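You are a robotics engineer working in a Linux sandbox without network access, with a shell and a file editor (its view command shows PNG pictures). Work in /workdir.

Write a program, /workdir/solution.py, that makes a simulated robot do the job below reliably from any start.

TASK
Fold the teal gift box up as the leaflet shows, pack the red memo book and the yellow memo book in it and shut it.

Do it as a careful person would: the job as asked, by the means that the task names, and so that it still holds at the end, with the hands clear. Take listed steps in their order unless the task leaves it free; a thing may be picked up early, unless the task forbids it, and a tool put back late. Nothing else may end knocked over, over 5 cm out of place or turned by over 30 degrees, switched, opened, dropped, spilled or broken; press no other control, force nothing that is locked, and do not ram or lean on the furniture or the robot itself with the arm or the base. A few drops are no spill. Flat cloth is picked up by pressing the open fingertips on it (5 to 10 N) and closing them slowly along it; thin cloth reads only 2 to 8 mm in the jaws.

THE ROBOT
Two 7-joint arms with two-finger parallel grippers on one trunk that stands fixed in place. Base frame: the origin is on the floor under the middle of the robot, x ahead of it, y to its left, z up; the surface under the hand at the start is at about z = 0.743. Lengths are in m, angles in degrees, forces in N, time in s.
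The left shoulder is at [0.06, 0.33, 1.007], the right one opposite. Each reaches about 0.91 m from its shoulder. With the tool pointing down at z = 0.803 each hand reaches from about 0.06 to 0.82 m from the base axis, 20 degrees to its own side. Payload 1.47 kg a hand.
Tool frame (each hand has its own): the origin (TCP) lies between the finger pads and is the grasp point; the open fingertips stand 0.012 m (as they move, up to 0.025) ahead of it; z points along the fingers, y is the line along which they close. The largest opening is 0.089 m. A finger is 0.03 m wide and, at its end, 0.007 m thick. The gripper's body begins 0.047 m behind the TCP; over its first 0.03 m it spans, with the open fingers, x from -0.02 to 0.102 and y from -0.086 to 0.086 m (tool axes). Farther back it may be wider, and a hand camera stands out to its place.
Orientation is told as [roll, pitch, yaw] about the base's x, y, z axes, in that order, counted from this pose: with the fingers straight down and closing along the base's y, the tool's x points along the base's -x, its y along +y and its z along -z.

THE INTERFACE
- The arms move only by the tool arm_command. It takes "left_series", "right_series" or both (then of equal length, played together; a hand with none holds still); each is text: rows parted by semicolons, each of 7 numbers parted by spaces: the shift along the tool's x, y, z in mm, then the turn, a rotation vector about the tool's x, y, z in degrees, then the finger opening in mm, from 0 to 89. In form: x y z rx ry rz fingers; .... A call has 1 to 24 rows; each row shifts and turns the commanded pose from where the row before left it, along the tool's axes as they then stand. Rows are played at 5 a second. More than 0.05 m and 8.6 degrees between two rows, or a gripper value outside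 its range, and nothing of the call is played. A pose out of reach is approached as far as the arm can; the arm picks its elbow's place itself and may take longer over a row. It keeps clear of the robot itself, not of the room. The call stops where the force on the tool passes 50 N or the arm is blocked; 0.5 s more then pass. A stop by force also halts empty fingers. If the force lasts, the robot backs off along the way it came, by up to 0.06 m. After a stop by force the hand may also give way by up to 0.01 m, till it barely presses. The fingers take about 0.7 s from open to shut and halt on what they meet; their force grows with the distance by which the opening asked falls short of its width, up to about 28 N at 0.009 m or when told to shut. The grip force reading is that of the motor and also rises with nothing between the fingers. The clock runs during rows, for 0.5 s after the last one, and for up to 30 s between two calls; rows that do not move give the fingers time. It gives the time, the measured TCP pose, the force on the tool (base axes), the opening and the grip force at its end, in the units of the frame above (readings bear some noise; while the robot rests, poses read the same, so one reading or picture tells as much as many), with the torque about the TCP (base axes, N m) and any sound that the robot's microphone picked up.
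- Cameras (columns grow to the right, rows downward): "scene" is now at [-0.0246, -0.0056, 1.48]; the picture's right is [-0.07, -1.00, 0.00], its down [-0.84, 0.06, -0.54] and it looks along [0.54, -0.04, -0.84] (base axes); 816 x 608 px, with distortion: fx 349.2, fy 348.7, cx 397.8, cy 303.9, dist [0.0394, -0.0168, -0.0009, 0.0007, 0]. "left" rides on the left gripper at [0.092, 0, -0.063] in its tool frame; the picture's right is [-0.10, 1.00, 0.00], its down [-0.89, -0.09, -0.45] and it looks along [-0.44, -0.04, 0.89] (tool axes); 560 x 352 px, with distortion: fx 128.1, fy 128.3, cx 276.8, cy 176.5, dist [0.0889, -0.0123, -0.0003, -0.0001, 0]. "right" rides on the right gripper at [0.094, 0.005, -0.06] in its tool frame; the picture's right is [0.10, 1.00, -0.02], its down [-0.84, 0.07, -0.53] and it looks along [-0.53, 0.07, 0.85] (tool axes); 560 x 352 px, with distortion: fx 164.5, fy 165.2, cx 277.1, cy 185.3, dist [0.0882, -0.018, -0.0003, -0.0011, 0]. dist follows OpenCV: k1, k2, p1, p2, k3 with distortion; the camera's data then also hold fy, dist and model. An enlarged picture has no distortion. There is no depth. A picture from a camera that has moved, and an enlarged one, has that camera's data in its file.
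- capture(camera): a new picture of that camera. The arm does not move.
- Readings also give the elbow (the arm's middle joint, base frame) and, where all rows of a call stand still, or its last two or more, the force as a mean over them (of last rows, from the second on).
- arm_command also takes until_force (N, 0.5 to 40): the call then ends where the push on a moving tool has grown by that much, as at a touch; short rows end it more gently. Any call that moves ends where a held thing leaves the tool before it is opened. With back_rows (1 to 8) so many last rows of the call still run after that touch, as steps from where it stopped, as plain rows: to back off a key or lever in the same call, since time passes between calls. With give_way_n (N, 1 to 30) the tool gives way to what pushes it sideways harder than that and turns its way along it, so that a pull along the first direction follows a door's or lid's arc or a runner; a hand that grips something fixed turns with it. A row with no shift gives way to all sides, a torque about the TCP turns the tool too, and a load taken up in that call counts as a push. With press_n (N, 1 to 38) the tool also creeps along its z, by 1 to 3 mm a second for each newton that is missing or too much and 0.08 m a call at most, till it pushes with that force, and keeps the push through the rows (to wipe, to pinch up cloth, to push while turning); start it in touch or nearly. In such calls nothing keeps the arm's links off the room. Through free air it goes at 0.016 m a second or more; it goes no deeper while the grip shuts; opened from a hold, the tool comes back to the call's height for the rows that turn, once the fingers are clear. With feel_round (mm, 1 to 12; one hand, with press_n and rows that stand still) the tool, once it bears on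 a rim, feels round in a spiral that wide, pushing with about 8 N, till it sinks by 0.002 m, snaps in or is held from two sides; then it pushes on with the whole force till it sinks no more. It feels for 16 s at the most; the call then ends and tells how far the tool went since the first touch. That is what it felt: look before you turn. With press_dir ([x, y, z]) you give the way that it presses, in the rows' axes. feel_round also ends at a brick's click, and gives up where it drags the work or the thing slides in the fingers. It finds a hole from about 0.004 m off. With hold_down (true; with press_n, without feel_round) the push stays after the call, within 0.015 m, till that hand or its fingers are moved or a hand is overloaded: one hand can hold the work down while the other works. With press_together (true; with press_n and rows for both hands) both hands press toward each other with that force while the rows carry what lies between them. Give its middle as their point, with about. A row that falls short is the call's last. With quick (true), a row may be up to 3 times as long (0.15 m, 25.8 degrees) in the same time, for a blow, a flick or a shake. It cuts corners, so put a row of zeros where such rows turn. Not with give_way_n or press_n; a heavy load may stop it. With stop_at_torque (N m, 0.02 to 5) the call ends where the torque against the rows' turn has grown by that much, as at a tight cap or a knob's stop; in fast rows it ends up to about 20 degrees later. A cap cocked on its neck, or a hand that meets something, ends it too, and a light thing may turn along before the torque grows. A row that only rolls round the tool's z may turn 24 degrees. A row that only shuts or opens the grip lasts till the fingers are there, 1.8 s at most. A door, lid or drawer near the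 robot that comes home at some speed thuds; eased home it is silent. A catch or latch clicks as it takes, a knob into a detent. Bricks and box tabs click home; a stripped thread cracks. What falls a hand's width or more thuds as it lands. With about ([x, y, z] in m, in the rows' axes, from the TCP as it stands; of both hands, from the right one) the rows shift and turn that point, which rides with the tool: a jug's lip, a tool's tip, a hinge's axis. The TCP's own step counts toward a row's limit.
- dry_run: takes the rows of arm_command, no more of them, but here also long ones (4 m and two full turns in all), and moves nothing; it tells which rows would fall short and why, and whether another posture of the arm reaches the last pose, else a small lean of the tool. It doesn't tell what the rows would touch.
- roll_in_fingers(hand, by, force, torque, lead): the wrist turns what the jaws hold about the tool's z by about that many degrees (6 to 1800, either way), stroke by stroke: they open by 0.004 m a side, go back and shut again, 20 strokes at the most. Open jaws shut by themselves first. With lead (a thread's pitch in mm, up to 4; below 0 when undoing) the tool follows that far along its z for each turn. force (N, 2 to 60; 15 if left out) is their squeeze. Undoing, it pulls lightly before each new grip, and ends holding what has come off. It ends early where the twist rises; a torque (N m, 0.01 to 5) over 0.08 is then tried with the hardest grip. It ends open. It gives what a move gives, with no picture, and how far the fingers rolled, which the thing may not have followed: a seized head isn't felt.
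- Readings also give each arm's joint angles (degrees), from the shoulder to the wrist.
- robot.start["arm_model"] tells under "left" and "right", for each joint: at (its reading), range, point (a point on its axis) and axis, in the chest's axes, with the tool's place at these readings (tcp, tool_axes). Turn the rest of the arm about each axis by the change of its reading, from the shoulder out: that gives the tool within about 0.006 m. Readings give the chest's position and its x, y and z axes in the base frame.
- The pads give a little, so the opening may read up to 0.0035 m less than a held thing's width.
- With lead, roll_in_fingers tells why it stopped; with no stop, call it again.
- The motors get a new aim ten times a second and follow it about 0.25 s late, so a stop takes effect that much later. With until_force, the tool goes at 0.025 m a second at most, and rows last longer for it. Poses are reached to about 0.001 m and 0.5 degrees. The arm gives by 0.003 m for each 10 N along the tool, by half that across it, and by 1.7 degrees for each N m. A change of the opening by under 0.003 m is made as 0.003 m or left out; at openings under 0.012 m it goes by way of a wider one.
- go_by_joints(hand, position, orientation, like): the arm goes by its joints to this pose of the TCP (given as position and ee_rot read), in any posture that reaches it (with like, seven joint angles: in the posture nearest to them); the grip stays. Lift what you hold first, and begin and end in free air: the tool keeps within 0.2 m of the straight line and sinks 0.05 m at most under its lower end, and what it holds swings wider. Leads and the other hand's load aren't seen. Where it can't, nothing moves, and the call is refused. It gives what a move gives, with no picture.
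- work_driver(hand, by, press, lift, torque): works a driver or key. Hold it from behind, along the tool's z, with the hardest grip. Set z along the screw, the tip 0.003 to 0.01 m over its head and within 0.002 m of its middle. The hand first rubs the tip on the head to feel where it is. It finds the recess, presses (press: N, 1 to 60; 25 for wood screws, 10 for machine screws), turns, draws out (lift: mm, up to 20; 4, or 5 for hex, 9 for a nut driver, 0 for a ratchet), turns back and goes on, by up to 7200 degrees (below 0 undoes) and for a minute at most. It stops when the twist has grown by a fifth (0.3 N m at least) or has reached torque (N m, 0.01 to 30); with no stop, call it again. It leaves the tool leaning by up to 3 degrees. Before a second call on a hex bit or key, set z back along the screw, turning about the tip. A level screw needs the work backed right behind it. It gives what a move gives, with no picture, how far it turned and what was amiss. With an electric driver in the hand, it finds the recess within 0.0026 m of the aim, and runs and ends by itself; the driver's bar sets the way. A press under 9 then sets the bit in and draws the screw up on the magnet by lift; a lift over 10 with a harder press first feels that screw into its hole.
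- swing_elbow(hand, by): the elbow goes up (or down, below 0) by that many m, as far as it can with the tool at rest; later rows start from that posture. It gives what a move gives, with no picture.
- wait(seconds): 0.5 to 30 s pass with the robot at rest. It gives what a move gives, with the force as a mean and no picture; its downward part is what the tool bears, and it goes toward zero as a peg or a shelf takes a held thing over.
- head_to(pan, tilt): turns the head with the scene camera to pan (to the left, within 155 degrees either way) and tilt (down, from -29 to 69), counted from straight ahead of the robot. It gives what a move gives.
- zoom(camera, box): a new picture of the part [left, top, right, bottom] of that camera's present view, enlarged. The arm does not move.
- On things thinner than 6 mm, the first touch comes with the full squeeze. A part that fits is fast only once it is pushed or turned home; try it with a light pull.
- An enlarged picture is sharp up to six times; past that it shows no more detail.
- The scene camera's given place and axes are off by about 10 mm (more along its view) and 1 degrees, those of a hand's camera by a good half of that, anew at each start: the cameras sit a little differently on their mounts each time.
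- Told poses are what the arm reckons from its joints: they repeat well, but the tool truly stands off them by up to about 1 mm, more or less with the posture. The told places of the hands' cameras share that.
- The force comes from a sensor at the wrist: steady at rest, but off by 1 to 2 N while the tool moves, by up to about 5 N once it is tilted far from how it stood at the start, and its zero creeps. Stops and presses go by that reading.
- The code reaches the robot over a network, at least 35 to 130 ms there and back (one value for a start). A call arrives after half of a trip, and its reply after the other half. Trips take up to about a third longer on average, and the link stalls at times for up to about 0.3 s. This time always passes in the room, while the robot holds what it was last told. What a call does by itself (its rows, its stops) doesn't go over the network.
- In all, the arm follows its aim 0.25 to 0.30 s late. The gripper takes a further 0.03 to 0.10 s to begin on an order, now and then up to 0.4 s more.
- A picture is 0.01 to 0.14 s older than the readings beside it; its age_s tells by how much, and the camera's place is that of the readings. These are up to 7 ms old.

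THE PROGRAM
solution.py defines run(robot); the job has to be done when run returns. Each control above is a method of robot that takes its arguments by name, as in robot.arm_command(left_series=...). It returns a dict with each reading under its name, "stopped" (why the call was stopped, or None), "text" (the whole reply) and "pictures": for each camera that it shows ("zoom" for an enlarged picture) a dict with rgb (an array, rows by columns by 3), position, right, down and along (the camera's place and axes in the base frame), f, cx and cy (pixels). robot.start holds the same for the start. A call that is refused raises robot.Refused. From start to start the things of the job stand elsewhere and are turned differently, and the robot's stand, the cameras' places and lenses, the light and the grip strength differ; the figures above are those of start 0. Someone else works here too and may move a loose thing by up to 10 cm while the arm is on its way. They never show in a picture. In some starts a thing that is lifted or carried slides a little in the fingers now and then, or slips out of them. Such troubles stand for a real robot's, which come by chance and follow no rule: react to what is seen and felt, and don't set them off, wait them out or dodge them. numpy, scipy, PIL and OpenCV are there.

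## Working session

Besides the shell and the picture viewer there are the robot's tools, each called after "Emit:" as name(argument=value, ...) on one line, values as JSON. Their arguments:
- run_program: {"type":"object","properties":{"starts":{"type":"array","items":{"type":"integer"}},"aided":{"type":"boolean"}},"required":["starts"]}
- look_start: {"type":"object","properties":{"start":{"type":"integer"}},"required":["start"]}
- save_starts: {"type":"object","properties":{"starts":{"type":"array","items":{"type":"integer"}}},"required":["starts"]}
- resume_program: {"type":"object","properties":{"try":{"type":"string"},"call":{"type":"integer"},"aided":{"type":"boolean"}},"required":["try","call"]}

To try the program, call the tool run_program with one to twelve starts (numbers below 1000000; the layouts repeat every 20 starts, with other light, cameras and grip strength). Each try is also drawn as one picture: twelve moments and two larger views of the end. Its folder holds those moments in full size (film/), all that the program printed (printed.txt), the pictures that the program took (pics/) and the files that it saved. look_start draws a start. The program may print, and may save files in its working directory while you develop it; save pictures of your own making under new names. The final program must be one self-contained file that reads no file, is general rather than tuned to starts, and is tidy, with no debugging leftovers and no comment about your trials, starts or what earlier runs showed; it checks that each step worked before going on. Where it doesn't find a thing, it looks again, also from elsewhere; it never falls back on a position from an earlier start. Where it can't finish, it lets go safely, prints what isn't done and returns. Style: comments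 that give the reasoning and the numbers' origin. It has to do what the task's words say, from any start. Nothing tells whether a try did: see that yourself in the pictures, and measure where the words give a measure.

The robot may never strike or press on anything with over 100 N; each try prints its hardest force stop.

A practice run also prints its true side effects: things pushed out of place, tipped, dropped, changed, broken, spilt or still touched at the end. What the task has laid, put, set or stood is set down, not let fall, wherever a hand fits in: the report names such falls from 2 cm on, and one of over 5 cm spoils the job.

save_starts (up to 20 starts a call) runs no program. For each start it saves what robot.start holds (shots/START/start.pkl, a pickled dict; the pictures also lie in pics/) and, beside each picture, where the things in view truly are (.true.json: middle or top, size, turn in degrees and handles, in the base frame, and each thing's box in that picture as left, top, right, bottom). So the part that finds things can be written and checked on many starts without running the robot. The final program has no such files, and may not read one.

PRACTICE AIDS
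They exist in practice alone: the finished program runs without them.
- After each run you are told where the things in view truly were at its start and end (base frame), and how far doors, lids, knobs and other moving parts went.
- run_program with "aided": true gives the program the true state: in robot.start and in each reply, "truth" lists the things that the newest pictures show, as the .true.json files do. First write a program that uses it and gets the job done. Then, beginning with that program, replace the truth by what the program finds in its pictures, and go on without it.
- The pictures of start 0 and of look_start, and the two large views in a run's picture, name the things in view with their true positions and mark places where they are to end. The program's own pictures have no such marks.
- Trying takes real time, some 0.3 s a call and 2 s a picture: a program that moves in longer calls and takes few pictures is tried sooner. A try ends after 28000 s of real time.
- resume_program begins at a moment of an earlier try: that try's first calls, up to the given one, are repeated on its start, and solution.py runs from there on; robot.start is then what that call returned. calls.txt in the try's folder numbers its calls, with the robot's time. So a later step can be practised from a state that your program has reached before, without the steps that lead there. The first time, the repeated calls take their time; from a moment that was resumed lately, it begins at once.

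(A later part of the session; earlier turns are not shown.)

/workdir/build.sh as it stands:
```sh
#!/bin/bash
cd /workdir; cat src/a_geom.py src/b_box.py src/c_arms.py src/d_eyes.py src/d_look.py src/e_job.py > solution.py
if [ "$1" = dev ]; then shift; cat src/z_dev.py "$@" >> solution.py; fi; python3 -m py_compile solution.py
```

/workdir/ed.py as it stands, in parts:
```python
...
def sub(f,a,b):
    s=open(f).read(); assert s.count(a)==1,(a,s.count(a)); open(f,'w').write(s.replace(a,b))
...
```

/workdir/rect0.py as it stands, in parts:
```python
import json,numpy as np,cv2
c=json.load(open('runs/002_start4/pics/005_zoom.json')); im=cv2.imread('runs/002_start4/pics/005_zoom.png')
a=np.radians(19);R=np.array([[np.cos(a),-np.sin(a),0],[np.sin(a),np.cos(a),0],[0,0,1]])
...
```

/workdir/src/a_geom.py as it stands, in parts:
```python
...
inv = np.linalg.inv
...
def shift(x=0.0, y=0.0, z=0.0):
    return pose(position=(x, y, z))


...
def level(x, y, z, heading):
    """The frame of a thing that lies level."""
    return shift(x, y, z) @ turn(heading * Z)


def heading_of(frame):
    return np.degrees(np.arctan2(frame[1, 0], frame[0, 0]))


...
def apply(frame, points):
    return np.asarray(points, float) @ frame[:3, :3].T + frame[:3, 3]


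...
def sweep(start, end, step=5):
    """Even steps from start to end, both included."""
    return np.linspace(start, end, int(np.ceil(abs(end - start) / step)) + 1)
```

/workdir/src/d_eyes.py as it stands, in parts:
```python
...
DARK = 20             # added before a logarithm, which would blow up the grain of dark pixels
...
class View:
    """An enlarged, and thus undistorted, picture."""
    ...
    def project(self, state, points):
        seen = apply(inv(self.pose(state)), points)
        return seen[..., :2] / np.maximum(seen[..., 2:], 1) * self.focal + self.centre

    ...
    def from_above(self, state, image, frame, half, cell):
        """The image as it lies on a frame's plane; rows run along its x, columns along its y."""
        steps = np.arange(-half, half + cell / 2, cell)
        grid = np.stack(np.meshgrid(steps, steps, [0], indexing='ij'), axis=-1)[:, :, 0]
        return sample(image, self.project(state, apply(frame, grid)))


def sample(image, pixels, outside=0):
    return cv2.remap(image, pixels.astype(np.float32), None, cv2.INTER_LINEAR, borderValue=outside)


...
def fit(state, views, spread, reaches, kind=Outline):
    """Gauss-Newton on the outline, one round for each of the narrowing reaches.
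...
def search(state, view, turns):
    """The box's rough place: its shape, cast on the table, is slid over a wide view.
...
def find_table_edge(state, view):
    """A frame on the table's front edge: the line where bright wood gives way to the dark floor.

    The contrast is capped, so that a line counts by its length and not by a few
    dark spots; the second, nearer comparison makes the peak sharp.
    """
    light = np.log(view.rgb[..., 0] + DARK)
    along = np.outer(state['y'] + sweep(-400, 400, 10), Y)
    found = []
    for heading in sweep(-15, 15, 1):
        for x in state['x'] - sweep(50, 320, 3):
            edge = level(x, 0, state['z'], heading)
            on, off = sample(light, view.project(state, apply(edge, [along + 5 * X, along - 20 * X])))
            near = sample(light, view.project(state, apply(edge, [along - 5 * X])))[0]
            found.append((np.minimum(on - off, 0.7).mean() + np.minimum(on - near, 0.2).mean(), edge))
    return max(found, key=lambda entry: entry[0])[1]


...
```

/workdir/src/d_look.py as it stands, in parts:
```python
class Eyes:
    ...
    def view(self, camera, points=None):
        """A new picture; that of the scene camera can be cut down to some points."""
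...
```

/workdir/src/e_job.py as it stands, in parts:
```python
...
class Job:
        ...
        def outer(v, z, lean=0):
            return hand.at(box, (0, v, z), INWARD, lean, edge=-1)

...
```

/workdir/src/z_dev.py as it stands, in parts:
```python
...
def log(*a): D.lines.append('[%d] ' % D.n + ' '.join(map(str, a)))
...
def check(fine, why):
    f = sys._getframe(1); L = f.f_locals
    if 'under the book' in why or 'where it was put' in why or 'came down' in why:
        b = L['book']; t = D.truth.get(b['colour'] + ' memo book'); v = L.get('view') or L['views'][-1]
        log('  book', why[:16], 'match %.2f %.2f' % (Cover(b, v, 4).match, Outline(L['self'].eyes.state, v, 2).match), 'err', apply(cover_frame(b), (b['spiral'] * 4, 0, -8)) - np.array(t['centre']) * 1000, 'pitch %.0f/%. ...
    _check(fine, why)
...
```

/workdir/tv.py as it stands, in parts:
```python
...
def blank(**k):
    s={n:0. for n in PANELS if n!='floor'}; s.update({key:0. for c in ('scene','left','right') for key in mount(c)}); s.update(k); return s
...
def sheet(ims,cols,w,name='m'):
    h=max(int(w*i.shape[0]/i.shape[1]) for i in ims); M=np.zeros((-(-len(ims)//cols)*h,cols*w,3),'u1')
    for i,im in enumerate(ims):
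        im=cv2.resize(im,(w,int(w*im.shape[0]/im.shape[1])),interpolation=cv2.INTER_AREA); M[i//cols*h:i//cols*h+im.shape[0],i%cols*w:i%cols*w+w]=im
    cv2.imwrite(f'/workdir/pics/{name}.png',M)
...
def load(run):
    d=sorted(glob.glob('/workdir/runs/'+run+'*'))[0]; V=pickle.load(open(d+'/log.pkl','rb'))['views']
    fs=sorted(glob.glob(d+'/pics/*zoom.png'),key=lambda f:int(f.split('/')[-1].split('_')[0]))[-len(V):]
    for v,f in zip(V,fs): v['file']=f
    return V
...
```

```bash
cd /workdir && cut -c1-260 runs/084_start900011/log.txt; python3 -c "
from tv import *
L=pickle.load(open('runs/084_start900011/log.pkl','rb'))
d=pickle.loads(L['marks'][1][2]); e=d['eyes']
print(e['table_edge'][:3,3],heading_of(e['table_edge']))
for c,b in e['books'].items(): print(c,[round(b[k],1) for k in ('x','y','z','heading','length','width')])
print(e['gains'])
"
```

```text
[19] 0 survey |  | 305 187 -29.7 t=30
[19]   true  | 306 186 -30.0 z 746.4 [0.746, 0.748] place [ 73.7 385.5] 40.0
[22] ['put_back:1071', 'drag:1099'] right hand out of reach, approached as far as the arm can: row 6 (row 6: the arm would meet the robot's body; short by 0.006 m and 0.0 degrees)
[22] TROUBLE ['put_back:1071', 'drag:1099'] the arm stopped: out of reach  | 287 206 -29.0
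[29]   look 3 
[32] ['put_back:1071', 'drag:1099'] right hand out of reach, approached as far as the arm can: row 2 (row 2: the arm would meet the robot's body; short by 0.006 m and 0.0 degrees)
[32] TROUBLE ['put_back:1071', 'drag:1099'] the arm stopped: out of reach  | 284 211 -28.0
[40] ['put_back:1071', 'drag:1099'] right hand out of reach, approached as far as the arm can: row 1 (row 1: the arm would meet the robot's body; short by 0.004 m and 0.0 degrees)
[40] TROUBLE ['put_back:1071', 'drag:1099'] the arm stopped: out of reach  | 282 213 -28.0
[51] ['put_back:1071', 'drag:1099'] right hand out of reach, approached as far as the arm can: row 12 (row 12: the arm would meet the other arm; short by 0.004 m and 0.0 degrees)
[51] TROUBLE ['put_back:1071', 'drag:1099'] the arm stopped: out of reach F=-2 | 246 317 1.0
[-14.5   0.  746.4] 14.999999999999998
red [np.float64(487.3), np.float64(-107.5), np.float64(771.4), np.float64(34.7), np.float64(85.4), np.float64(58.6)]
yellow [np.float64(364.6), np.float64(-102.6), np.float64(771.4), np.float64(46.6), np.float64(85.7), np.float64(58.6)]
{'scene': array([1.1, 1. , 0.9]), 'right': array([1.2, 1. , 0.9]), 'left': array([1.2, 1. , 0.9])}
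```

```bash
cd /workdir && cat > te.py <<'EOF'
# te.py: table edge margins on all runs' wide views
from tv import *
def zoomview(f):
    j=json.load(open(f[:-3]+'json')); 
    return View('scene',dict(rgb=cv2.imread(f)[:,:,::-1],right=np.array(j['right']),down=np.array(j['down']),along=np.array(j['along']),position=j['position'],f=j['f'],cx=j['cx'],cy=j['cy']))
def scores(state,view,out):
    light=np.log(view.rgb[...,0]+DARK); along=np.outer(state['y']+sweep(-400,400,10),Y); R=[]
    for h in sweep(-15,15,1):
        for x in state['x']-sweep(50,320,3):
            e=level(x,0,state['z'],h)
            on,near,off=sample(light,view.project(state,apply(e,[along+5*X,along-5*X,along-20*X])),out)
            R.append((np.nansum(np.minimum(on-off,.7)+np.minimum(on-near,.2))/len(on),x,h,(inv(e)@level(state['x'],state['y'],0,0))[0,3]))
    R=np.array(R); b=R[R[:,0].argmax()]; o=R[np.abs(R[:,3]-b[3])>30]; return b,o[o[:,0].argmax()]
if __name__=='__main__':
  cache=pickle.load(open('wide.pkl','rb')) if glob.glob('wide.pkl') else {}
  for d in sorted(glob.glob('runs/075*')+glob.glob('runs/080*')+glob.glob('runs/083*')):
    f=sorted(glob.glob(d+'/pics/*zoom.png'))[0]; v=zoomview(f)
    if d not in cache:
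        s=search(blank(x=450.,y=0.,z=743.,heading=0.),v,sweep(-40,40)); cache[d]=fit(s,[v],{'x':20,'y':20,'z':10,'heading':5},(12,8,5,4))
    s=cache[d]; a=scores(s,v,0); b=scores(s,v,np.nan)
    print(d[5:].ljust(16),'old %.2f x%.0f h%.0f next %.2f x%.0f'%(*a[0][:3],*a[1][:2]),'| new %.2f x%.0f h%.0f d%.0f next %.2f x%.0f h%.0f'%(*b[0],*b[1][:3]))
  pickle.dump(cache,open('wide.pkl','wb'))
EOF
cat runs/083_start900011/pics/003_zoom.json | head -c 600; echo; python3 te.py
```

```text
{"position": [-0.0223, 0.0242, 1.4862], "right": [0.2905, -0.9569, 0.0], "down": [-0.7637, -0.2318, -0.6025], "along": [0.5765, 0.175, -0.7982], "f": 429.8, "cx": 414.1, "cy": 289.2, "age_s": 0.135}
075_start100     old 0.90 x297 h4 next 0.56 x255 | new 0.90 x297 h4 d151 next 0.56 x255 h1
075_start101     old 0.65 x220 h6 next 0.31 x241 | new 0.65 x220 h6 d112 next 0.31 x241 h3
075_start102     old 0.90 x245 h1 next 0.26 x197 | new 0.90 x245 h1 d152 next 0.26 x197 h-4
075_start103     old 0.90 x269 h-4 next 0.44 x236 | new 0.90 x269 h-4 d174 next 0.44 x236 h-5
075_start104     old 0.69 x220 h5 next 0.27 x52 | new 0.69 x220 h5 d150 next 0.26 x52 h11
075_start105     old 0.88 x253 h2 next 0.24 x280 | new 0.88 x253 h2 d144 next 0.24 x280 h-2
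075_start106     old 0.90 x236 h-1 next 0.35 x242 | new 0.90 x236 h-1 d191 next 0.35 x242 h-8
075_start107     old 0.76 x198 h0 next 0.17 x219 | new 0.76 x198 h0 d134 next 0.17 x219 h-5
075_start109     old 0.85 x205 h-1 next 0.19 x229 | new 0.85 x205 h-1 d127 next 0.19 x229 h-7
075_start111     old 0.56 x204 h2 next 0.23 x60 | new 0.56 x204 h2 d120 next 0.23 x60 h8
075_start113     old 0.86 x239 h5 next 0.28 x230 | new 0.86 x239 h5 d168 next 0.28 x230 h-3
075_start118     old 0.82 x440 h-4 next 0.75 x332 | new 0.82 x440 h-4 d135 next 0.75 x332 h-4
080_start108     old 0.90 x225 h-7 next 0.31 x231 | new 0.90 x225 h-7 d181 next 0.31 x231 h-13
080_start110     old 0.90 x288 h1 next 0.71 x255 | new 0.90 x288 h1 d124 next 0.71 x255 h1
080_start112     old 0.90 x288 h-4 next 0.74 x246 | new 0.90 x288 h-4 d142 next 0.74 x246 h-4
080_start114     old 0.62 x228 h4 next 0.29 x240 | new 0.62 x228 h4 d194 next 0.29 x240 h-2
080_start115     old 0.89 x398 h5 next 0.73 x314 | new 0.89 x398 h5 d200 next 0.73 x314 h6
080_start116     old 0.90 x223 h-4 next 0.18 x280 | new 0.90 x223 h-4 d133 next 0.18 x280 h6
080_start117     old 0.90 x211 h-3 next 0.18 x106 | new 0.90 x211 h-3 d132 next 0.18 x106 h12
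080_start119     old 0.86 x426 h-2 next 0.73 x327 | new 0.86 x426 h-2 d137 next 0.73 x327 h-2
080_start120     old 0.90 x264 h4 next 0.76 x225 | new 0.90 x264 h4 d151 next 0.76 x225 h3
080_start125     old 0.84 x278 h2 next 0.70 x245 | new 0.84 x278 h2 d136 next 0.70 x245 h2
080_start131     old 0.53 x206 h0 next 0.22 x104 | new 0.53 x206 h0 d119 next 0.22 x104 h11
080_start138     old 0.81 x459 h-2 next 0.74 x348 | new 0.81 x459 h-2 d137 next 0.74 x348 h-2
083_start121     old 0.64 x210 h2 next 0.24 x225 | new 0.64 x210 h2 d99 next 0.24 x225 h-7
083_start122     old 0.90 x247 h2 next 0.27 x199 | new 0.90 x247 h2 d149 next 0.27 x199 h-3
083_start123     old 0.90 x276 h-4 next 0.74 x243 | new 0.90 x276 h-4 d177 next 0.74 x243 h-4
083_start124     old 0.60 x206 h1 next 0.32 x53 | new 0.60 x206 h1 d142 next 0.32 x53 h10
083_start126     old 0.90 x212 h-2 next 0.39 x272 | new 0.90 x212 h-2 d189 next 0.39 x272 h6
083_start127     old 0.72 x207 h0 next 0.19 x225 | new 0.72 x207 h0 d131 next 0.19 x225 h-6
083_start129     old 0.81 x219 h-2 next 0.13 x243 | new 0.81 x219 h-2 d126 next 0.13 x243 h-9
083_start133     old 0.75 x238 h5 next 0.31 x232 | new 0.75 x238 h5 d171 next 0.31 x232 h-3
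083_start31337   old 0.90 x202 h-1 next 0.17 x88 | new 0.90 x202 h-1 d132 next 0.17 x88 h14
083_start52116   old 0.90 x228 h-3 next 0.19 x285 | new 0.90 x228 h-3 d130 next 0.19 x285 h7
083_start73405   old 0.90 x248 h2 next 0.24 x284 | new 0.90 x248 h2 d145 next 0.24 x284 h7
083_start900011  old 0.77 x-5 h15 next 0.52 x208 | new 0.52 x208 h2 d114 next 0.25 x202 h10
```

```bash
cd /workdir && python3 -c "
from te import *
ims=[cv2.imread(sorted(glob.glob('runs/'+d+'/pics/*zoom.png'))[0]) for d in ('080_start138','080_start120','083_start900011','080_start114')]
sheet(ims,2,700)
"
```

```text
(no output)
```

View /workdir/pics/m.png

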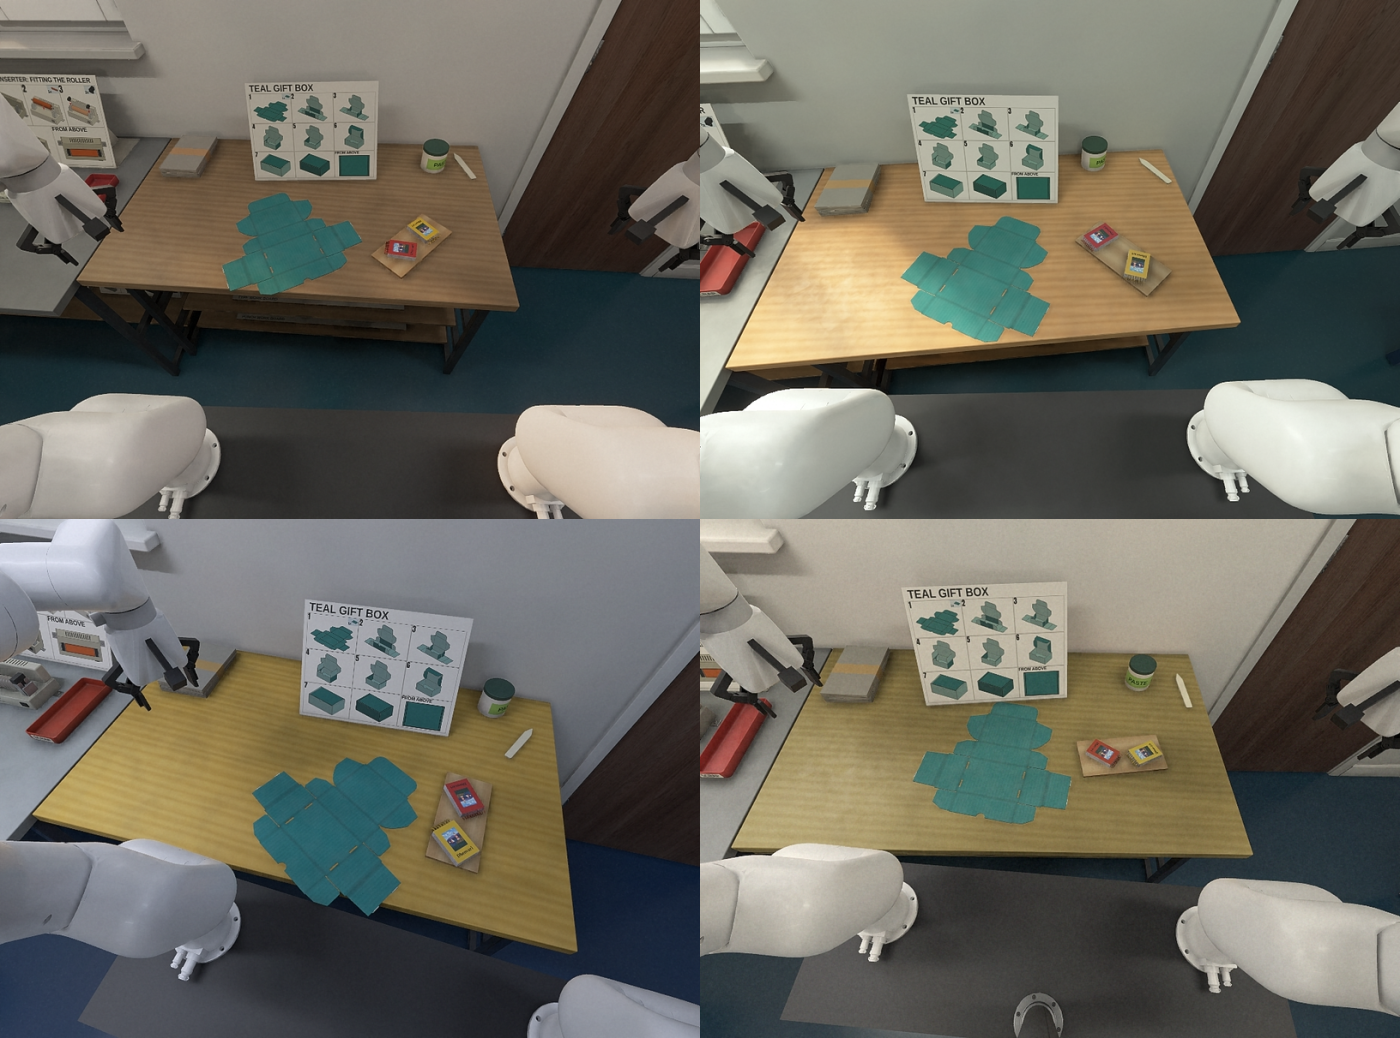

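```bash
cd /workdir && cat > te2.py <<'EOF'
from te import *
def scores(state,view,k):
    red=view.rgb[...,0]; along=np.outer(state['y']+sweep(-400,400,10),Y); R=[]
    wood=np.median(view.from_above(state,red,shift(state['x']+200,state['y'],state['z']),300,10))
    light=np.log(np.maximum(red,wood*k)+1) if k else np.log(red+DARK)
    for h in sweep(-15,15,1):
        for x in state['x']-sweep(50,320,3):
            e=level(x,0,state['z'],h)
            on,near,off=sample(light,view.project(state,apply(e,[along+5*X,along-5*X,along-20*X])),np.nan)
            R.append((np.nansum(np.minimum(on-off,.7)+np.minimum(on-near,.2))/len(on),x,h,(inv(e)@level(state['x'],state['y'],0,0))[0,3]))
    R=np.array(R); b=R[R[:,0].argmax()]; o=R[np.abs(R[:,3]-b[3])>30]; return b,o[o[:,0].argmax()],wood
cache=pickle.load(open('wide.pkl','rb'))
for d,s in cache.items():
    v=zoomview(sorted(glob.glob(d+'/pics/*zoom.png'))[0]); out=d[5:].ljust(16)
    for k in (0,.33,.45):
        b=scores(s,v,k); out+=' | %.2f x%.0f h%.0f next %.2f'%(*b[0][:3],b[1][0])
    print(out,'wood %.0f'%b[2])
EOF
python3 te2.py
```

```text
075_start100     | 0.90 x297 h4 next 0.56 | 0.90 x297 h4 next 0.28 | 0.90 x297 h4 next 0.26 wood 170
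075_start101     | 0.65 x220 h6 next 0.31 | 0.60 x220 h6 next 0.33 | 0.49 x226 h7 next 0.25 wood 121
075_start102     | 0.90 x245 h1 next 0.26 | 0.90 x245 h1 next 0.35 | 0.90 x251 h2 next 0.30 wood 143
075_start103     | 0.90 x269 h-4 next 0.44 | 0.90 x266 h-5 next 0.33 | 0.90 x266 h-5 next 0.28 wood 119
075_start104     | 0.69 x220 h5 next 0.26 | 0.69 x220 h5 next 0.26 | 0.69 x220 h5 next 0.28 wood 159
075_start105     | 0.88 x253 h2 next 0.24 | 0.87 x253 h2 next 0.25 | 0.83 x262 h2 next 0.24 wood 139
075_start106     | 0.90 x236 h-1 next 0.35 | 0.90 x242 h-1 next 0.31 | 0.90 x242 h-1 next 0.30 wood 149
075_start107     | 0.76 x198 h0 next 0.17 | 0.71 x201 h0 next 0.23 | 0.69 x204 h0 next 0.21 wood 164
075_start109     | 0.85 x205 h-1 next 0.19 | 0.77 x202 h-2 next 0.19 | 0.73 x205 h-2 next 0.22 wood 165
075_start111     | 0.56 x204 h2 next 0.23 | 0.50 x213 h3 next 0.25 | 0.46 x213 h3 next 0.22 wood 158
075_start113     | 0.86 x239 h5 next 0.28 | 0.87 x239 h5 next 0.29 | 0.87 x239 h5 next 0.27 wood 107
075_start118     | 0.82 x440 h-4 next 0.75 | 0.81 x440 h-4 next 0.33 | 0.79 x440 h-4 next 0.23 wood 159
080_start108     | 0.90 x225 h-7 next 0.31 | 0.90 x228 h-7 next 0.29 | 0.90 x228 h-7 next 0.25 wood 158
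080_start110     | 0.90 x288 h1 next 0.71 | 0.90 x285 h1 next 0.24 | 0.90 x285 h1 next 0.22 wood 117
080_start112     | 0.90 x288 h-4 next 0.74 | 0.90 x288 h-4 next 0.29 | 0.90 x288 h-4 next 0.24 wood 179
080_start114     | 0.62 x228 h4 next 0.29 | 0.62 x228 h4 next 0.30 | 0.62 x228 h4 next 0.28 wood 121
080_start115     | 0.89 x398 h5 next 0.73 | 0.90 x401 h6 next 0.32 | 0.90 x401 h6 next 0.28 wood 176
080_start116     | 0.90 x223 h-4 next 0.18 | 0.90 x229 h-5 next 0.27 | 0.90 x229 h-5 next 0.23 wood 160
080_start117     | 0.90 x211 h-3 next 0.18 | 0.90 x214 h-3 next 0.22 | 0.90 x214 h-3 next 0.24 wood 156
080_start119     | 0.86 x426 h-2 next 0.73 | 0.87 x426 h-2 next 0.35 | 0.85 x426 h-2 next 0.27 wood 127
080_start120     | 0.90 x264 h4 next 0.76 | 0.90 x264 h4 next 0.32 | 0.90 x264 h4 next 0.25 wood 156
080_start125     | 0.84 x278 h2 next 0.70 | 0.87 x275 h2 next 0.22 | 0.83 x278 h2 next 0.22 wood 197
080_start131     | 0.53 x206 h0 next 0.22 | 0.48 x212 h1 next 0.27 | 0.43 x212 h1 next 0.25 wood 122
080_start138     | 0.81 x459 h-2 next 0.74 | 0.86 x459 h-2 next 0.34 | 0.84 x459 h-2 next 0.26 wood 107
083_start121     | 0.64 x210 h2 next 0.24 | 0.52 x213 h2 next 0.24 | 0.45 x216 h1 next 0.22 wood 154
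083_start122     | 0.90 x247 h2 next 0.27 | 0.90 x247 h2 next 0.32 | 0.90 x247 h2 next 0.24 wood 157
083_start123     | 0.90 x276 h-4 next 0.74 | 0.90 x273 h-4 next 0.35 | 0.90 x276 h-4 next 0.31 wood 160
083_start124     | 0.60 x206 h1 next 0.32 | 0.58 x215 h2 next 0.33 | 0.57 x215 h2 next 0.33 wood 121
083_start126     | 0.90 x212 h-2 next 0.39 | 0.90 x224 h-1 next 0.32 | 0.90 x227 h0 next 0.30 wood 154
083_start127     | 0.72 x207 h0 next 0.19 | 0.71 x207 h0 next 0.17 | 0.68 x207 h0 next 0.19 wood 129
083_start129     | 0.81 x219 h-2 next 0.13 | 0.78 x219 h-2 next 0.19 | 0.72 x222 h-2 next 0.24 wood 118
083_start133     | 0.75 x238 h5 next 0.31 | 0.75 x238 h5 next 0.29 | 0.75 x238 h5 next 0.31 wood 187
083_start31337   | 0.90 x202 h-1 next 0.17 | 0.90 x202 h-1 next 0.19 | 0.90 x202 h-1 next 0.24 wood 145
083_start52116   | 0.90 x228 h-3 next 0.19 | 0.90 x231 h-3 next 0.23 | 0.90 x231 h-3 next 0.23 wood 119
083_start73405   | 0.90 x248 h2 next 0.24 | 0.87 x254 h2 next 0.26 | 0.84 x257 h2 next 0.21 wood 133
083_start900011  | 0.52 x208 h2 next 0.25 | 0.43 x211 h2 next 0.27 | 0.42 x211 h2 next 0.23 wood 122
```

```bash
cd /workdir && cat ed.py; python3 - <<'EOF'
from ed import *
sub(EY,'''    The contrast is capped, so that a line counts by its length and not by a few
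    dark spots; the second, nearer comparison makes the peak sharp.
    """
    light = np.log(view.rgb[..., 0] + DARK)
''','''    All that has under a third of the top's brightness counts as equally dark,
    so that a shelf in its shade makes no line; nor may the picture's border.
    The contrast is capped, so that a line counts by its length and not by a few
    dark spots; the second, nearer comparison makes the peak sharp.
    """
    red = view.rgb[..., 0]
    top = view.from_above(state, red, shift(state['x'] + 200, state['y'], state['z']), 300, 10)
    light = np.log(np.maximum(red, np.median(top) / 3) + DARK)
''')
sub(EY,'''            on, off = sample(light, view.project(state, apply(edge, [along + 5 * X, along - 20 * X])))
            near = sample(light, view.project(state, apply(edge, [along - 5 * X])))[0]
            found.append((np.minimum(on - off, 0.7).mean() + np.minimum(on - near, 0.2).mean(), edge))
''','''            lines = apply(edge, [along + depth * X for depth in (5, -5, -20)])
            on, near, off = sample(light, view.project(state, lines), outside=np.nan)
            found.append((np.nansum(np.minimum(on - off, 0.7) + np.minimum(on - near, 0.2)), edge))
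''')
EOF
python3 - <<'EOF'
from te import *
cache=pickle.load(open('wide.pkl','rb'))
for d,s in cache.items():
    v=zoomview(sorted(glob.glob(d+'/pics/*zoom.png'))[0]); t=time.time(); e=find_table_edge(s,v); t=time.time()-t; b=scores(s,v,np.nan)[0]
    print(d[14:],'%+.0f/%+.0f'%((inv(e)@level(s['x'],s['y'],0,0))[0,3]-b[3],heading_of(e)-b[2]),end='  ')
print(t)
EOF
for r in 126 129 31337; do echo $r; sed -n '190,250p' runs/083_start$r/calls.txt | awk '{printf "%s:%s ", $1, substr($4,1,1)}'; echo; ls runs/083_start$r/pics/*zoom.png | tail -32 | sed 's/.*\///;s/_zoom.png//' | tr '\n' ' '; echo; done
```

```text
A='/workdir/src/c_arms.py'; J='/workdir/src/e_job.py'; K='/workdir/src/d_look.py'; EY='/workdir/src/d_eyes.py'; DEV='/workdir/src/z_dev.py'
def sub(f,a,b):
    s=open(f).read(); assert s.count(a)==1,(a,s.count(a)); open(f,'w').write(s.replace(a,b))
def between(f,a,b,new):
    s=open(f).read(); assert s.count(a)==1,(a,s.count(a)); i=s.index(a); j=s.index(b,i+1) if b else len(s); open(f,'w').write(s[:i]+new+s[j:])
100 +0/+0  101 -3/+1  102 +3/+1  103 +0/+0  104 +0/+0  105 -11/+1  106 -6/+0  107 -3/+0  109 -1/-1  111 -6/+1  113 +0/+0  118 +0/+0  108 -3/+0  110 +0/+0  112 +0/+0  114 +0/+0  115 +0/+0  116 -6/-1  117 +0/-0  119 +0/+0  120 +0/+0  125 +0/+0  131 -3/+1  138 +0/+0  121 -5/+1  122 +0/+0  123 +0/+0  124 -4/+1  126 -8/+1  127 +0/+0  129 +0/+0  133 +0/+0  31337 +0/+0  52116 +0/-0  73405 -9/+0  900011 -3/+0  0.19054698944091797
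126
190:a 191:z 192:a 193:z 194:a 195:a 196:a 197:a 198:z 199:a 200:a 201:a 202:z 203:a 204:z 205:a 206:z 207:a 208:a 209:a 210:a 211:a 212:z 213:a 214:a 215:a 216:a 217:a 218:a 219:z 220:a 221:z 222:a 223:a 224:z 225:a 226:z 227:a 228:a 229:a 230:a 231:z 232:a 233:z 234:a 235:a 236:a 237:a 238:a 239:z 240:a 241:z 242:a 243:a 244:a 245:a 246:z 247:a 248:a 249:a 250:a 
188 192 195 197 212 214 216 222 224 230 232 238 242 244 246 253 260 262 266 268 273 275 281 284 289 294 301 307 311 316 323 340 
129
190:a 191:a 192:a 193:a 194:z 195:a 196:z 197:a 198:a 199:a 200:a 201:a 202:z 203:a 204:z 205:a 206:a 207:a 208:a 209:z 210:a 211:a 212:a 213:z 214:a 215:z 216:a 217:z 218:a 219:a 220:a 221:a 222:a 223:a 224:a 225:a 226:a 227:a 228:z 229:a 230:z 231:a 232:z 233:a 234:z 235:a 236:a 237:a 238:a 239:a 240:z 241:a 242:z 243:a 244:a 245:a 246:a 247:z 248:a 249:a 250:a 
166 176 178 198 204 208 210 224 227 229 234 236 242 244 250 254 256 258 270 272 274 276 282 285 290 295 302 308 312 317 324 340 
31337
190:a 191:a 192:a 193:a 194:z 195:a 196:z 197:a 198:a 199:a 200:a 201:z 202:a 203:a 204:a 205:z 206:a 207:z 208:a 209:z 210:a 211:a 212:z 213:a 214:z 215:a 216:z 217:a 218:a 219:a 220:a 221:a 222:z 223:a 224:z 225:a 226:a 227:a 228:a 229:z 230:a 231:a 232:a 233:a 234:z 235:a 236:a 237:a 238:w 239:a 240:z 241:a 242:a 243:w 244:a 245:z 246:a 247:a 248:a 249:z 250:a 
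157 168 170 189 194 197 199 214 216 218 220 226 228 234 236 242 246 248 250 253 256 258 264 266 271 277 283 289 293 298 305 321 
```

```bash
cd /workdir && python3 -c "
from tv import *
ims=[]
for r,a,b in (('126',212,284),('129',224,285),('31337',214,266)):
    fs=[f for f in sorted(glob.glob('runs/083_start%s/pics/*zoom.png'%r)) if a<=int(f.split('/')[-1][:3])<=b]
    for f in fs:
        im=cv2.resize(cv2.imread(f),(400,260)); cv2.putText(im,r+':'+f.split('/')[-1][:3],(5,25),0,.9,(0,255,255),2); ims.append(im)
    while len(ims)%7: ims.append(0*ims[0])
sheet(ims,7,260)
"
```

```text
(no output)
```

View /workdir/pics/m.png

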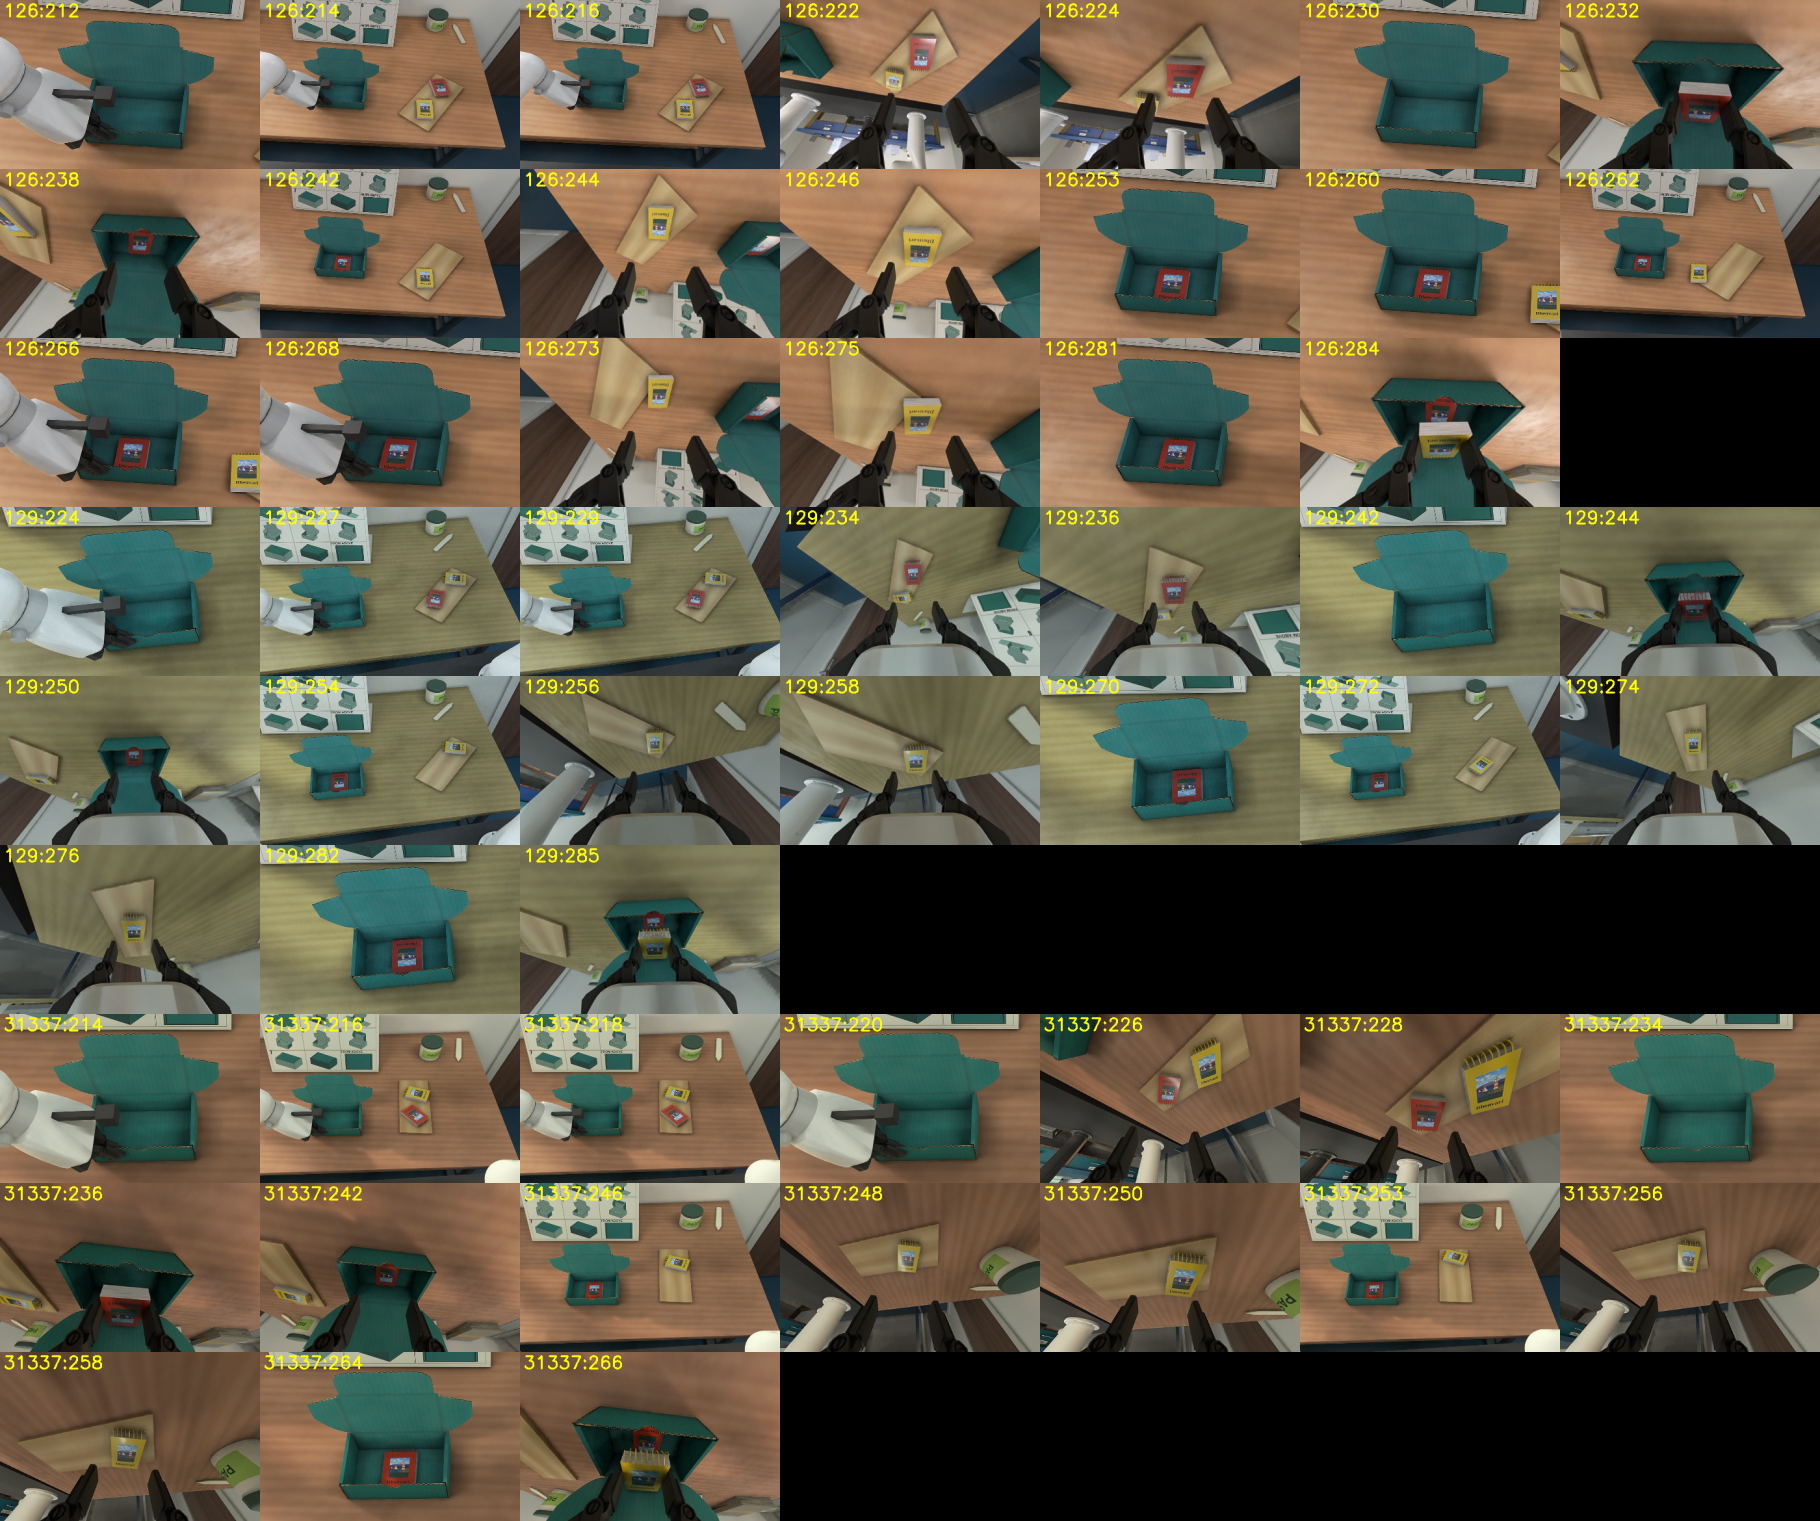

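```bash
cd /workdir && ./build.sh dev
```

```text
(no output)
```

Emit:
run_program(starts=[900011,481201,77724,650311,219914,308558,995307,12349,560005,843215,137042,704419], aided=true)

```text
start 900011: the program ran to its end; ended at 736 s after 279 calls; force stops 0; side effects: none; picture: runs/085_start900011/film.png
truly, at the start (base frame, m): teal gift box middle [0.306, 0.186, 0.747], turned -120.0 degrees; red memo book middle [0.483, -0.111, 0.764], turned 125.0 degrees; teal gift box inside top [0.31, 0.184, 0.748], turned -120.0 degrees; yellow memo book middle [0.369, -0.1, 0.764], turned -43.0 degrees; teal gift box left back ear middle [0.426, 0.235, 0.747], turned to 0.0 degrees (shut 90.0, open 0.0); teal gift box left lid wing middle [0.495, 0.187, 0.747], turned to 0.0 degrees (shut 90.0, open 0.0); teal gift box left wall top middle [0.375, 0.308, 0.747], turned to 0.0 degrees (shut 90.0, open 0.0); teal gift box left inner wall middle [0.39, 0.335, 0.747], turned to 0.0 degrees (shut 90.0, open 0.0); teal gift box left outer wall middle [0.36, 0.282, 0.747], turned to -0.0 degrees (shut 90.0, open 0.0); teal gift box back wall middle [0.377, 0.146, 0.747], turned to -0.0 degrees (shut 90.0, open 0.0); teal gift box lid middle [0.448, 0.106, 0.747], turned to -0.0 degrees (shut 90.0, open 0.0); teal gift box left front ear middle [0.286, 0.315, 0.747], turned to -0.0 degrees (shut 90.0, open 0.0); teal gift box tuck flap middle [0.515, 0.068, 0.747], turned to -0.0 degrees (shut 90.0, open 0.0); stock board middle [0.438, -0.111, 0.751], turned 86.0 degrees; teal gift box front wall middle [0.235, 0.227, 0.747], turned to 0.0 degrees (shut 90.0, open 0.0); gift box leaflet middle [0.759, 0.171, 0.879], turned -84.0 degrees
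truly, at the end (base frame, m): teal gift box middle [0.382, 0.163, 0.747], turned -89.0 degrees; red memo book middle [0.386, 0.164, 0.757], turned -89.0 degrees; teal gift box inside top [0.386, 0.163, 0.748], turned -89.0 degrees; yellow memo book middle [0.383, 0.163, 0.774], turned 91.0 degrees; stock board middle [0.438, -0.111, 0.751], turned 86.0 degrees; teal gift box right wall top middle [0.384, 0.084, 0.804], turned to 91.1 degrees (shut 90.0, open 0.0); teal gift box right outer wall middle [0.384, 0.082, 0.776], turned to 89.6 degrees (shut 90.0, open 0.0); teal gift box right front ear middle [0.353, 0.083, 0.774], turned to 89.5 degrees (shut 90.0, open 0.0); teal gift box left wall top middle [0.38, 0.241, 0.804], turned to 94.0 degrees (shut 90.0, open 0.0); teal gift box right back ear middle [0.413, 0.085, 0.774], turned to 89.5 degrees (shut 90.0, open 0.0); teal gift box right lid wing middle [0.383, 0.095, 0.781], turned to 102.5 degrees (shut 90.0, open 0.0); teal gift box left outer wall middle [0.379, 0.244, 0.776], turned to 89.5 degrees (shut 90.0, open 0.0); teal gift box left front ear middle [0.349, 0.241, 0.774], turned to 89.5 degrees (shut 90.0, open 0.0); teal gift box left inner wall middle [0.38, 0.239, 0.776], turned to 85.3 degrees (shut 90.0, open 0.0); teal gift box left back ear middle [0.409, 0.242, 0.774], turned to 89.5 degrees (shut 90.0, open 0.0); teal gift box left lid wing middle [0.379, 0.231, 0.781], turned to 102.6 degrees (shut 90.0, open 0.0)
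truly, parts that move: teal gift box left back ear turns from 90 (shut) to 0 (open) degrees: 0 at the start, 0 to 135.7 on the way, 89.5 at the end; teal gift box left lid wing turns from 90 (shut) to 0 (open) degrees: 0 at the start, -1.8 to 172 on the way, 102.6 at the end; teal gift box left wall top turns from 90 (shut) to 0 (open) degrees: 0 at the start, -0.4 to 96 on the way, 94 at the end; teal gift box left inner wall turns from 90 (shut) to 0 (open) degrees: 0 at the start, 0 to 99.3 on the way, 85.3 at the end; teal gift box left outer wall turns from 90 (shut) to 0 (open) degrees: -0 at the start, -1.9 to 93 on the way, 89.5 at the end; teal gift box back wall turns from 90 (shut) to 0 (open) degrees: -0 at the start, -0 to 142.3 on the way, 90.4 at the end; teal gift box lid turns from 90 (shut) to 0 (open) degrees: -0 at the start, -8.3 to 91.5 on the way, 91.5 at the end; teal gift box left front ear turns from 90 (shut) to 0 (open) degrees: -0 at the start, -10.2 to 144.6 on the way, 89.5 at the end
[279] END LFE=90 LBE=90 LO=90 LT=94 LI=85 RFE=90 RBE=90 RO=90 RT=91 RI=89 RW=102 | 382 163 1.0

start 481201: the program ran to its end; ended at 720 s after 271 calls; force stops 0; side effects: none; picture: runs/085_start481201/film.png
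truly, at the start (base frame, m): teal gift box middle [0.309, 0.206, 0.748], turned -83.0 degrees; red memo book middle [0.508, -0.054, 0.763], turned -58.0 degrees; teal gift box inside top [0.313, 0.206, 0.749], turned -83.0 degrees; yellow memo book middle [0.513, -0.189, 0.763], turned 14.0 degrees; stock board middle [0.498, -0.135, 0.751], turned 0.0 degrees; teal gift box right inner wall middle [0.329, 0.036, 0.748], turned to 0.0 degrees (shut 90.0, open 0.0); teal gift box back wall middle [0.39, 0.215, 0.748], turned to -0.0 degrees (shut 90.0, open 0.0); teal gift box right wall top middle [0.325, 0.066, 0.748], turned to 0.0 degrees (shut 90.0, open 0.0); teal gift box lid middle [0.47, 0.225, 0.748], turned to -0.0 degrees (shut 90.0, open 0.0); teal gift box left back ear middle [0.376, 0.316, 0.748], turned to 0.0 degrees (shut 90.0, open 0.0); teal gift box left lid wing middle [0.461, 0.318, 0.748], turned to 0.0 degrees (shut 90.0, open 0.0); teal gift box right back ear middle [0.4, 0.114, 0.748], turned to 0.0 degrees (shut 90.0, open 0.0); teal gift box left outer wall middle [0.296, 0.315, 0.748], turned to -0.0 degrees (shut 90.0, open 0.0); teal gift box right outer wall middle [0.321, 0.097, 0.748], turned to -0.0 degrees (shut 90.0, open 0.0); teal gift box right lid wing middle [0.483, 0.132, 0.748], turned to 0.0 degrees (shut 90.0, open 0.0); teal gift box left wall top middle [0.292, 0.345, 0.748], turned to 0.0 degrees (shut 90.0, open 0.0)
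truly, at the end (base frame, m): teal gift box middle [0.396, 0.207, 0.748], turned -85.0 degrees; red memo book middle [0.398, 0.208, 0.756], turned 95.0 degrees; teal gift box inside top [0.4, 0.207, 0.749], turned -85.0 degrees; yellow memo book middle [0.397, 0.207, 0.772], turned 95.0 degrees; stock board middle [0.498, -0.135, 0.751], turned 0.0 degrees; teal gift box right wall top middle [0.403, 0.129, 0.805], turned to 90.2 degrees (shut 90.0, open 0.0); teal gift box right outer wall middle [0.403, 0.126, 0.776], turned to 89.6 degrees (shut 90.0, open 0.0); teal gift box right front ear middle [0.373, 0.126, 0.775], turned to 89.5 degrees (shut 90.0, open 0.0); teal gift box right inner wall middle [0.403, 0.131, 0.777], turned to 89.8 degrees (shut 90.0, open 0.0); teal gift box left wall top middle [0.389, 0.285, 0.805], turned to 89.3 degrees (shut 90.0, open 0.0); teal gift box right back ear middle [0.433, 0.131, 0.774], turned to 89.5 degrees (shut 90.0, open 0.0); teal gift box right lid wing middle [0.402, 0.139, 0.782], turned to 102.5 degrees (shut 90.0, open 0.0); teal gift box left outer wall middle [0.389, 0.288, 0.776], turned to 89.5 degrees (shut 90.0, open 0.0); teal gift box left inner wall middle [0.389, 0.283, 0.777], turned to 90.0 degrees (shut 90.0, open 0.0); teal gift box left front ear middle [0.359, 0.283, 0.775], turned to 89.5 degrees (shut 90.0, open 0.0); teal gift box left back ear middle [0.419, 0.288, 0.774], turned to 89.5 degrees (shut 90.0, open 0.0)
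truly, parts that move: teal gift box right inner wall turns from 90 (shut) to 0 (open) degrees: 0 at the start, -1.4 to 97.3 on the way, 89.8 at the end; teal gift box back wall turns from 90 (shut) to 0 (open) degrees: -0 at the start, -0 to 142.4 on the way, 90.2 at the end; teal gift box right wall top turns from 90 (shut) to 0 (open) degrees: 0 at the start, -1.3 to 103.8 on the way, 90.2 at the end; teal gift box lid turns from 90 (shut) to 0 (open) degrees: -0 at the start, -7.8 to 91.5 on the way, 91.5 at the end; teal gift box left back ear turns from 90 (shut) to 0 (open) degrees: 0 at the start, 0 to 135.9 on the way, 89.5 at the end; teal gift box left lid wing turns from 90 (shut) to 0 (open) degrees: 0 at the start, -2.5 to 172 on the way, 102.4 at the end; teal gift box right back ear turns from 90 (shut) to 0 (open) degrees: 0 at the start, -0.8 to 138.6 on the way, 89.5 at the end; teal gift box left outer wall turns from 90 (shut) to 0 (open) degrees: -0 at the start, -2.1 to 94.2 on the way, 89.5 at the end
[271] END LFE=90 LBE=90 LO=90 LT=89 LI=90 RFE=90 RBE=90 RO=90 RT=90 RI=90 RW=102 | 396 207 5.0

start 77724: the program ran to its end; ended at 732 s after 273 calls; force stops 0; side effects: none; picture: runs/085_start77724/film.png
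truly, at the start (base frame, m): teal gift box middle [0.353, 0.274, 0.747], turned -71.0 degrees; red memo book middle [0.455, 0.006, 0.763], turned -43.0 degrees; teal gift box inside top [0.357, 0.275, 0.748], turned -71.0 degrees; yellow memo book middle [0.508, -0.121, 0.763], turned -162.0 degrees; stock board middle [0.49, -0.072, 0.75], turned -155.0 degrees; teal gift box left back ear middle [0.397, 0.396, 0.747], turned to 0.0 degrees (shut 90.0, open 0.0); teal gift box back wall middle [0.431, 0.3, 0.747], turned to -0.0 degrees (shut 90.0, open 0.0); teal gift box left outer wall middle [0.318, 0.377, 0.747], turned to -0.0 degrees (shut 90.0, open 0.0); teal gift box right inner wall middle [0.408, 0.112, 0.747], turned to 0.0 degrees (shut 90.0, open 0.0); teal gift box left lid wing middle [0.479, 0.415, 0.747], turned to 0.0 degrees (shut 90.0, open 0.0); teal gift box left wall top middle [0.309, 0.407, 0.747], turned to 0.0 degrees (shut 90.0, open 0.0); teal gift box lid middle [0.508, 0.326, 0.747], turned to -0.0 degrees (shut 90.0, open 0.0); teal gift box left inner wall middle [0.299, 0.435, 0.747], turned to 0.0 degrees (shut 90.0, open 0.0); teal gift box right wall top middle [0.398, 0.141, 0.747], turned to 0.0 degrees (shut 90.0, open 0.0); teal gift box left front ear middle [0.245, 0.344, 0.747], turned to -0.0 degrees (shut 90.0, open 0.0); teal gift box right back ear middle [0.462, 0.203, 0.747], turned to 0.0 degrees (shut 90.0, open 0.0)
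truly, at the end (base frame, m): teal gift box middle [0.392, 0.273, 0.747], turned -86.0 degrees; red memo book middle [0.393, 0.274, 0.757], turned 94.0 degrees; teal gift box inside top [0.396, 0.273, 0.748], turned -86.0 degrees; yellow memo book middle [0.395, 0.274, 0.774], turned -86.0 degrees; stock board middle [0.49, -0.072, 0.75], turned -155.0 degrees; teal gift box right wall top middle [0.397, 0.194, 0.804], turned to 90.1 degrees (shut 90.0, open 0.0); teal gift box right outer wall middle [0.398, 0.192, 0.776], turned to 89.6 degrees (shut 90.0, open 0.0); teal gift box right front ear middle [0.367, 0.193, 0.774], turned to 89.5 degrees (shut 90.0, open 0.0); teal gift box right inner wall middle [0.397, 0.197, 0.776], turned to 89.9 degrees (shut 90.0, open 0.0); teal gift box left wall top middle [0.387, 0.352, 0.804], turned to 94.9 degrees (shut 90.0, open 0.0); teal gift box right back ear middle [0.427, 0.197, 0.774], turned to 89.5 degrees (shut 90.0, open 0.0); teal gift box right lid wing middle [0.396, 0.205, 0.781], turned to 102.4 degrees (shut 90.0, open 0.0); teal gift box left outer wall middle [0.387, 0.354, 0.776], turned to 89.6 degrees (shut 90.0, open 0.0); teal gift box left front ear middle [0.356, 0.349, 0.774], turned to 89.5 degrees (shut 90.0, open 0.0); teal gift box left inner wall middle [0.387, 0.349, 0.776], turned to 84.9 degrees (shut 90.0, open 0.0); teal gift box left back ear middle [0.416, 0.354, 0.774], turned to 89.5 degrees (shut 90.0, open 0.0)
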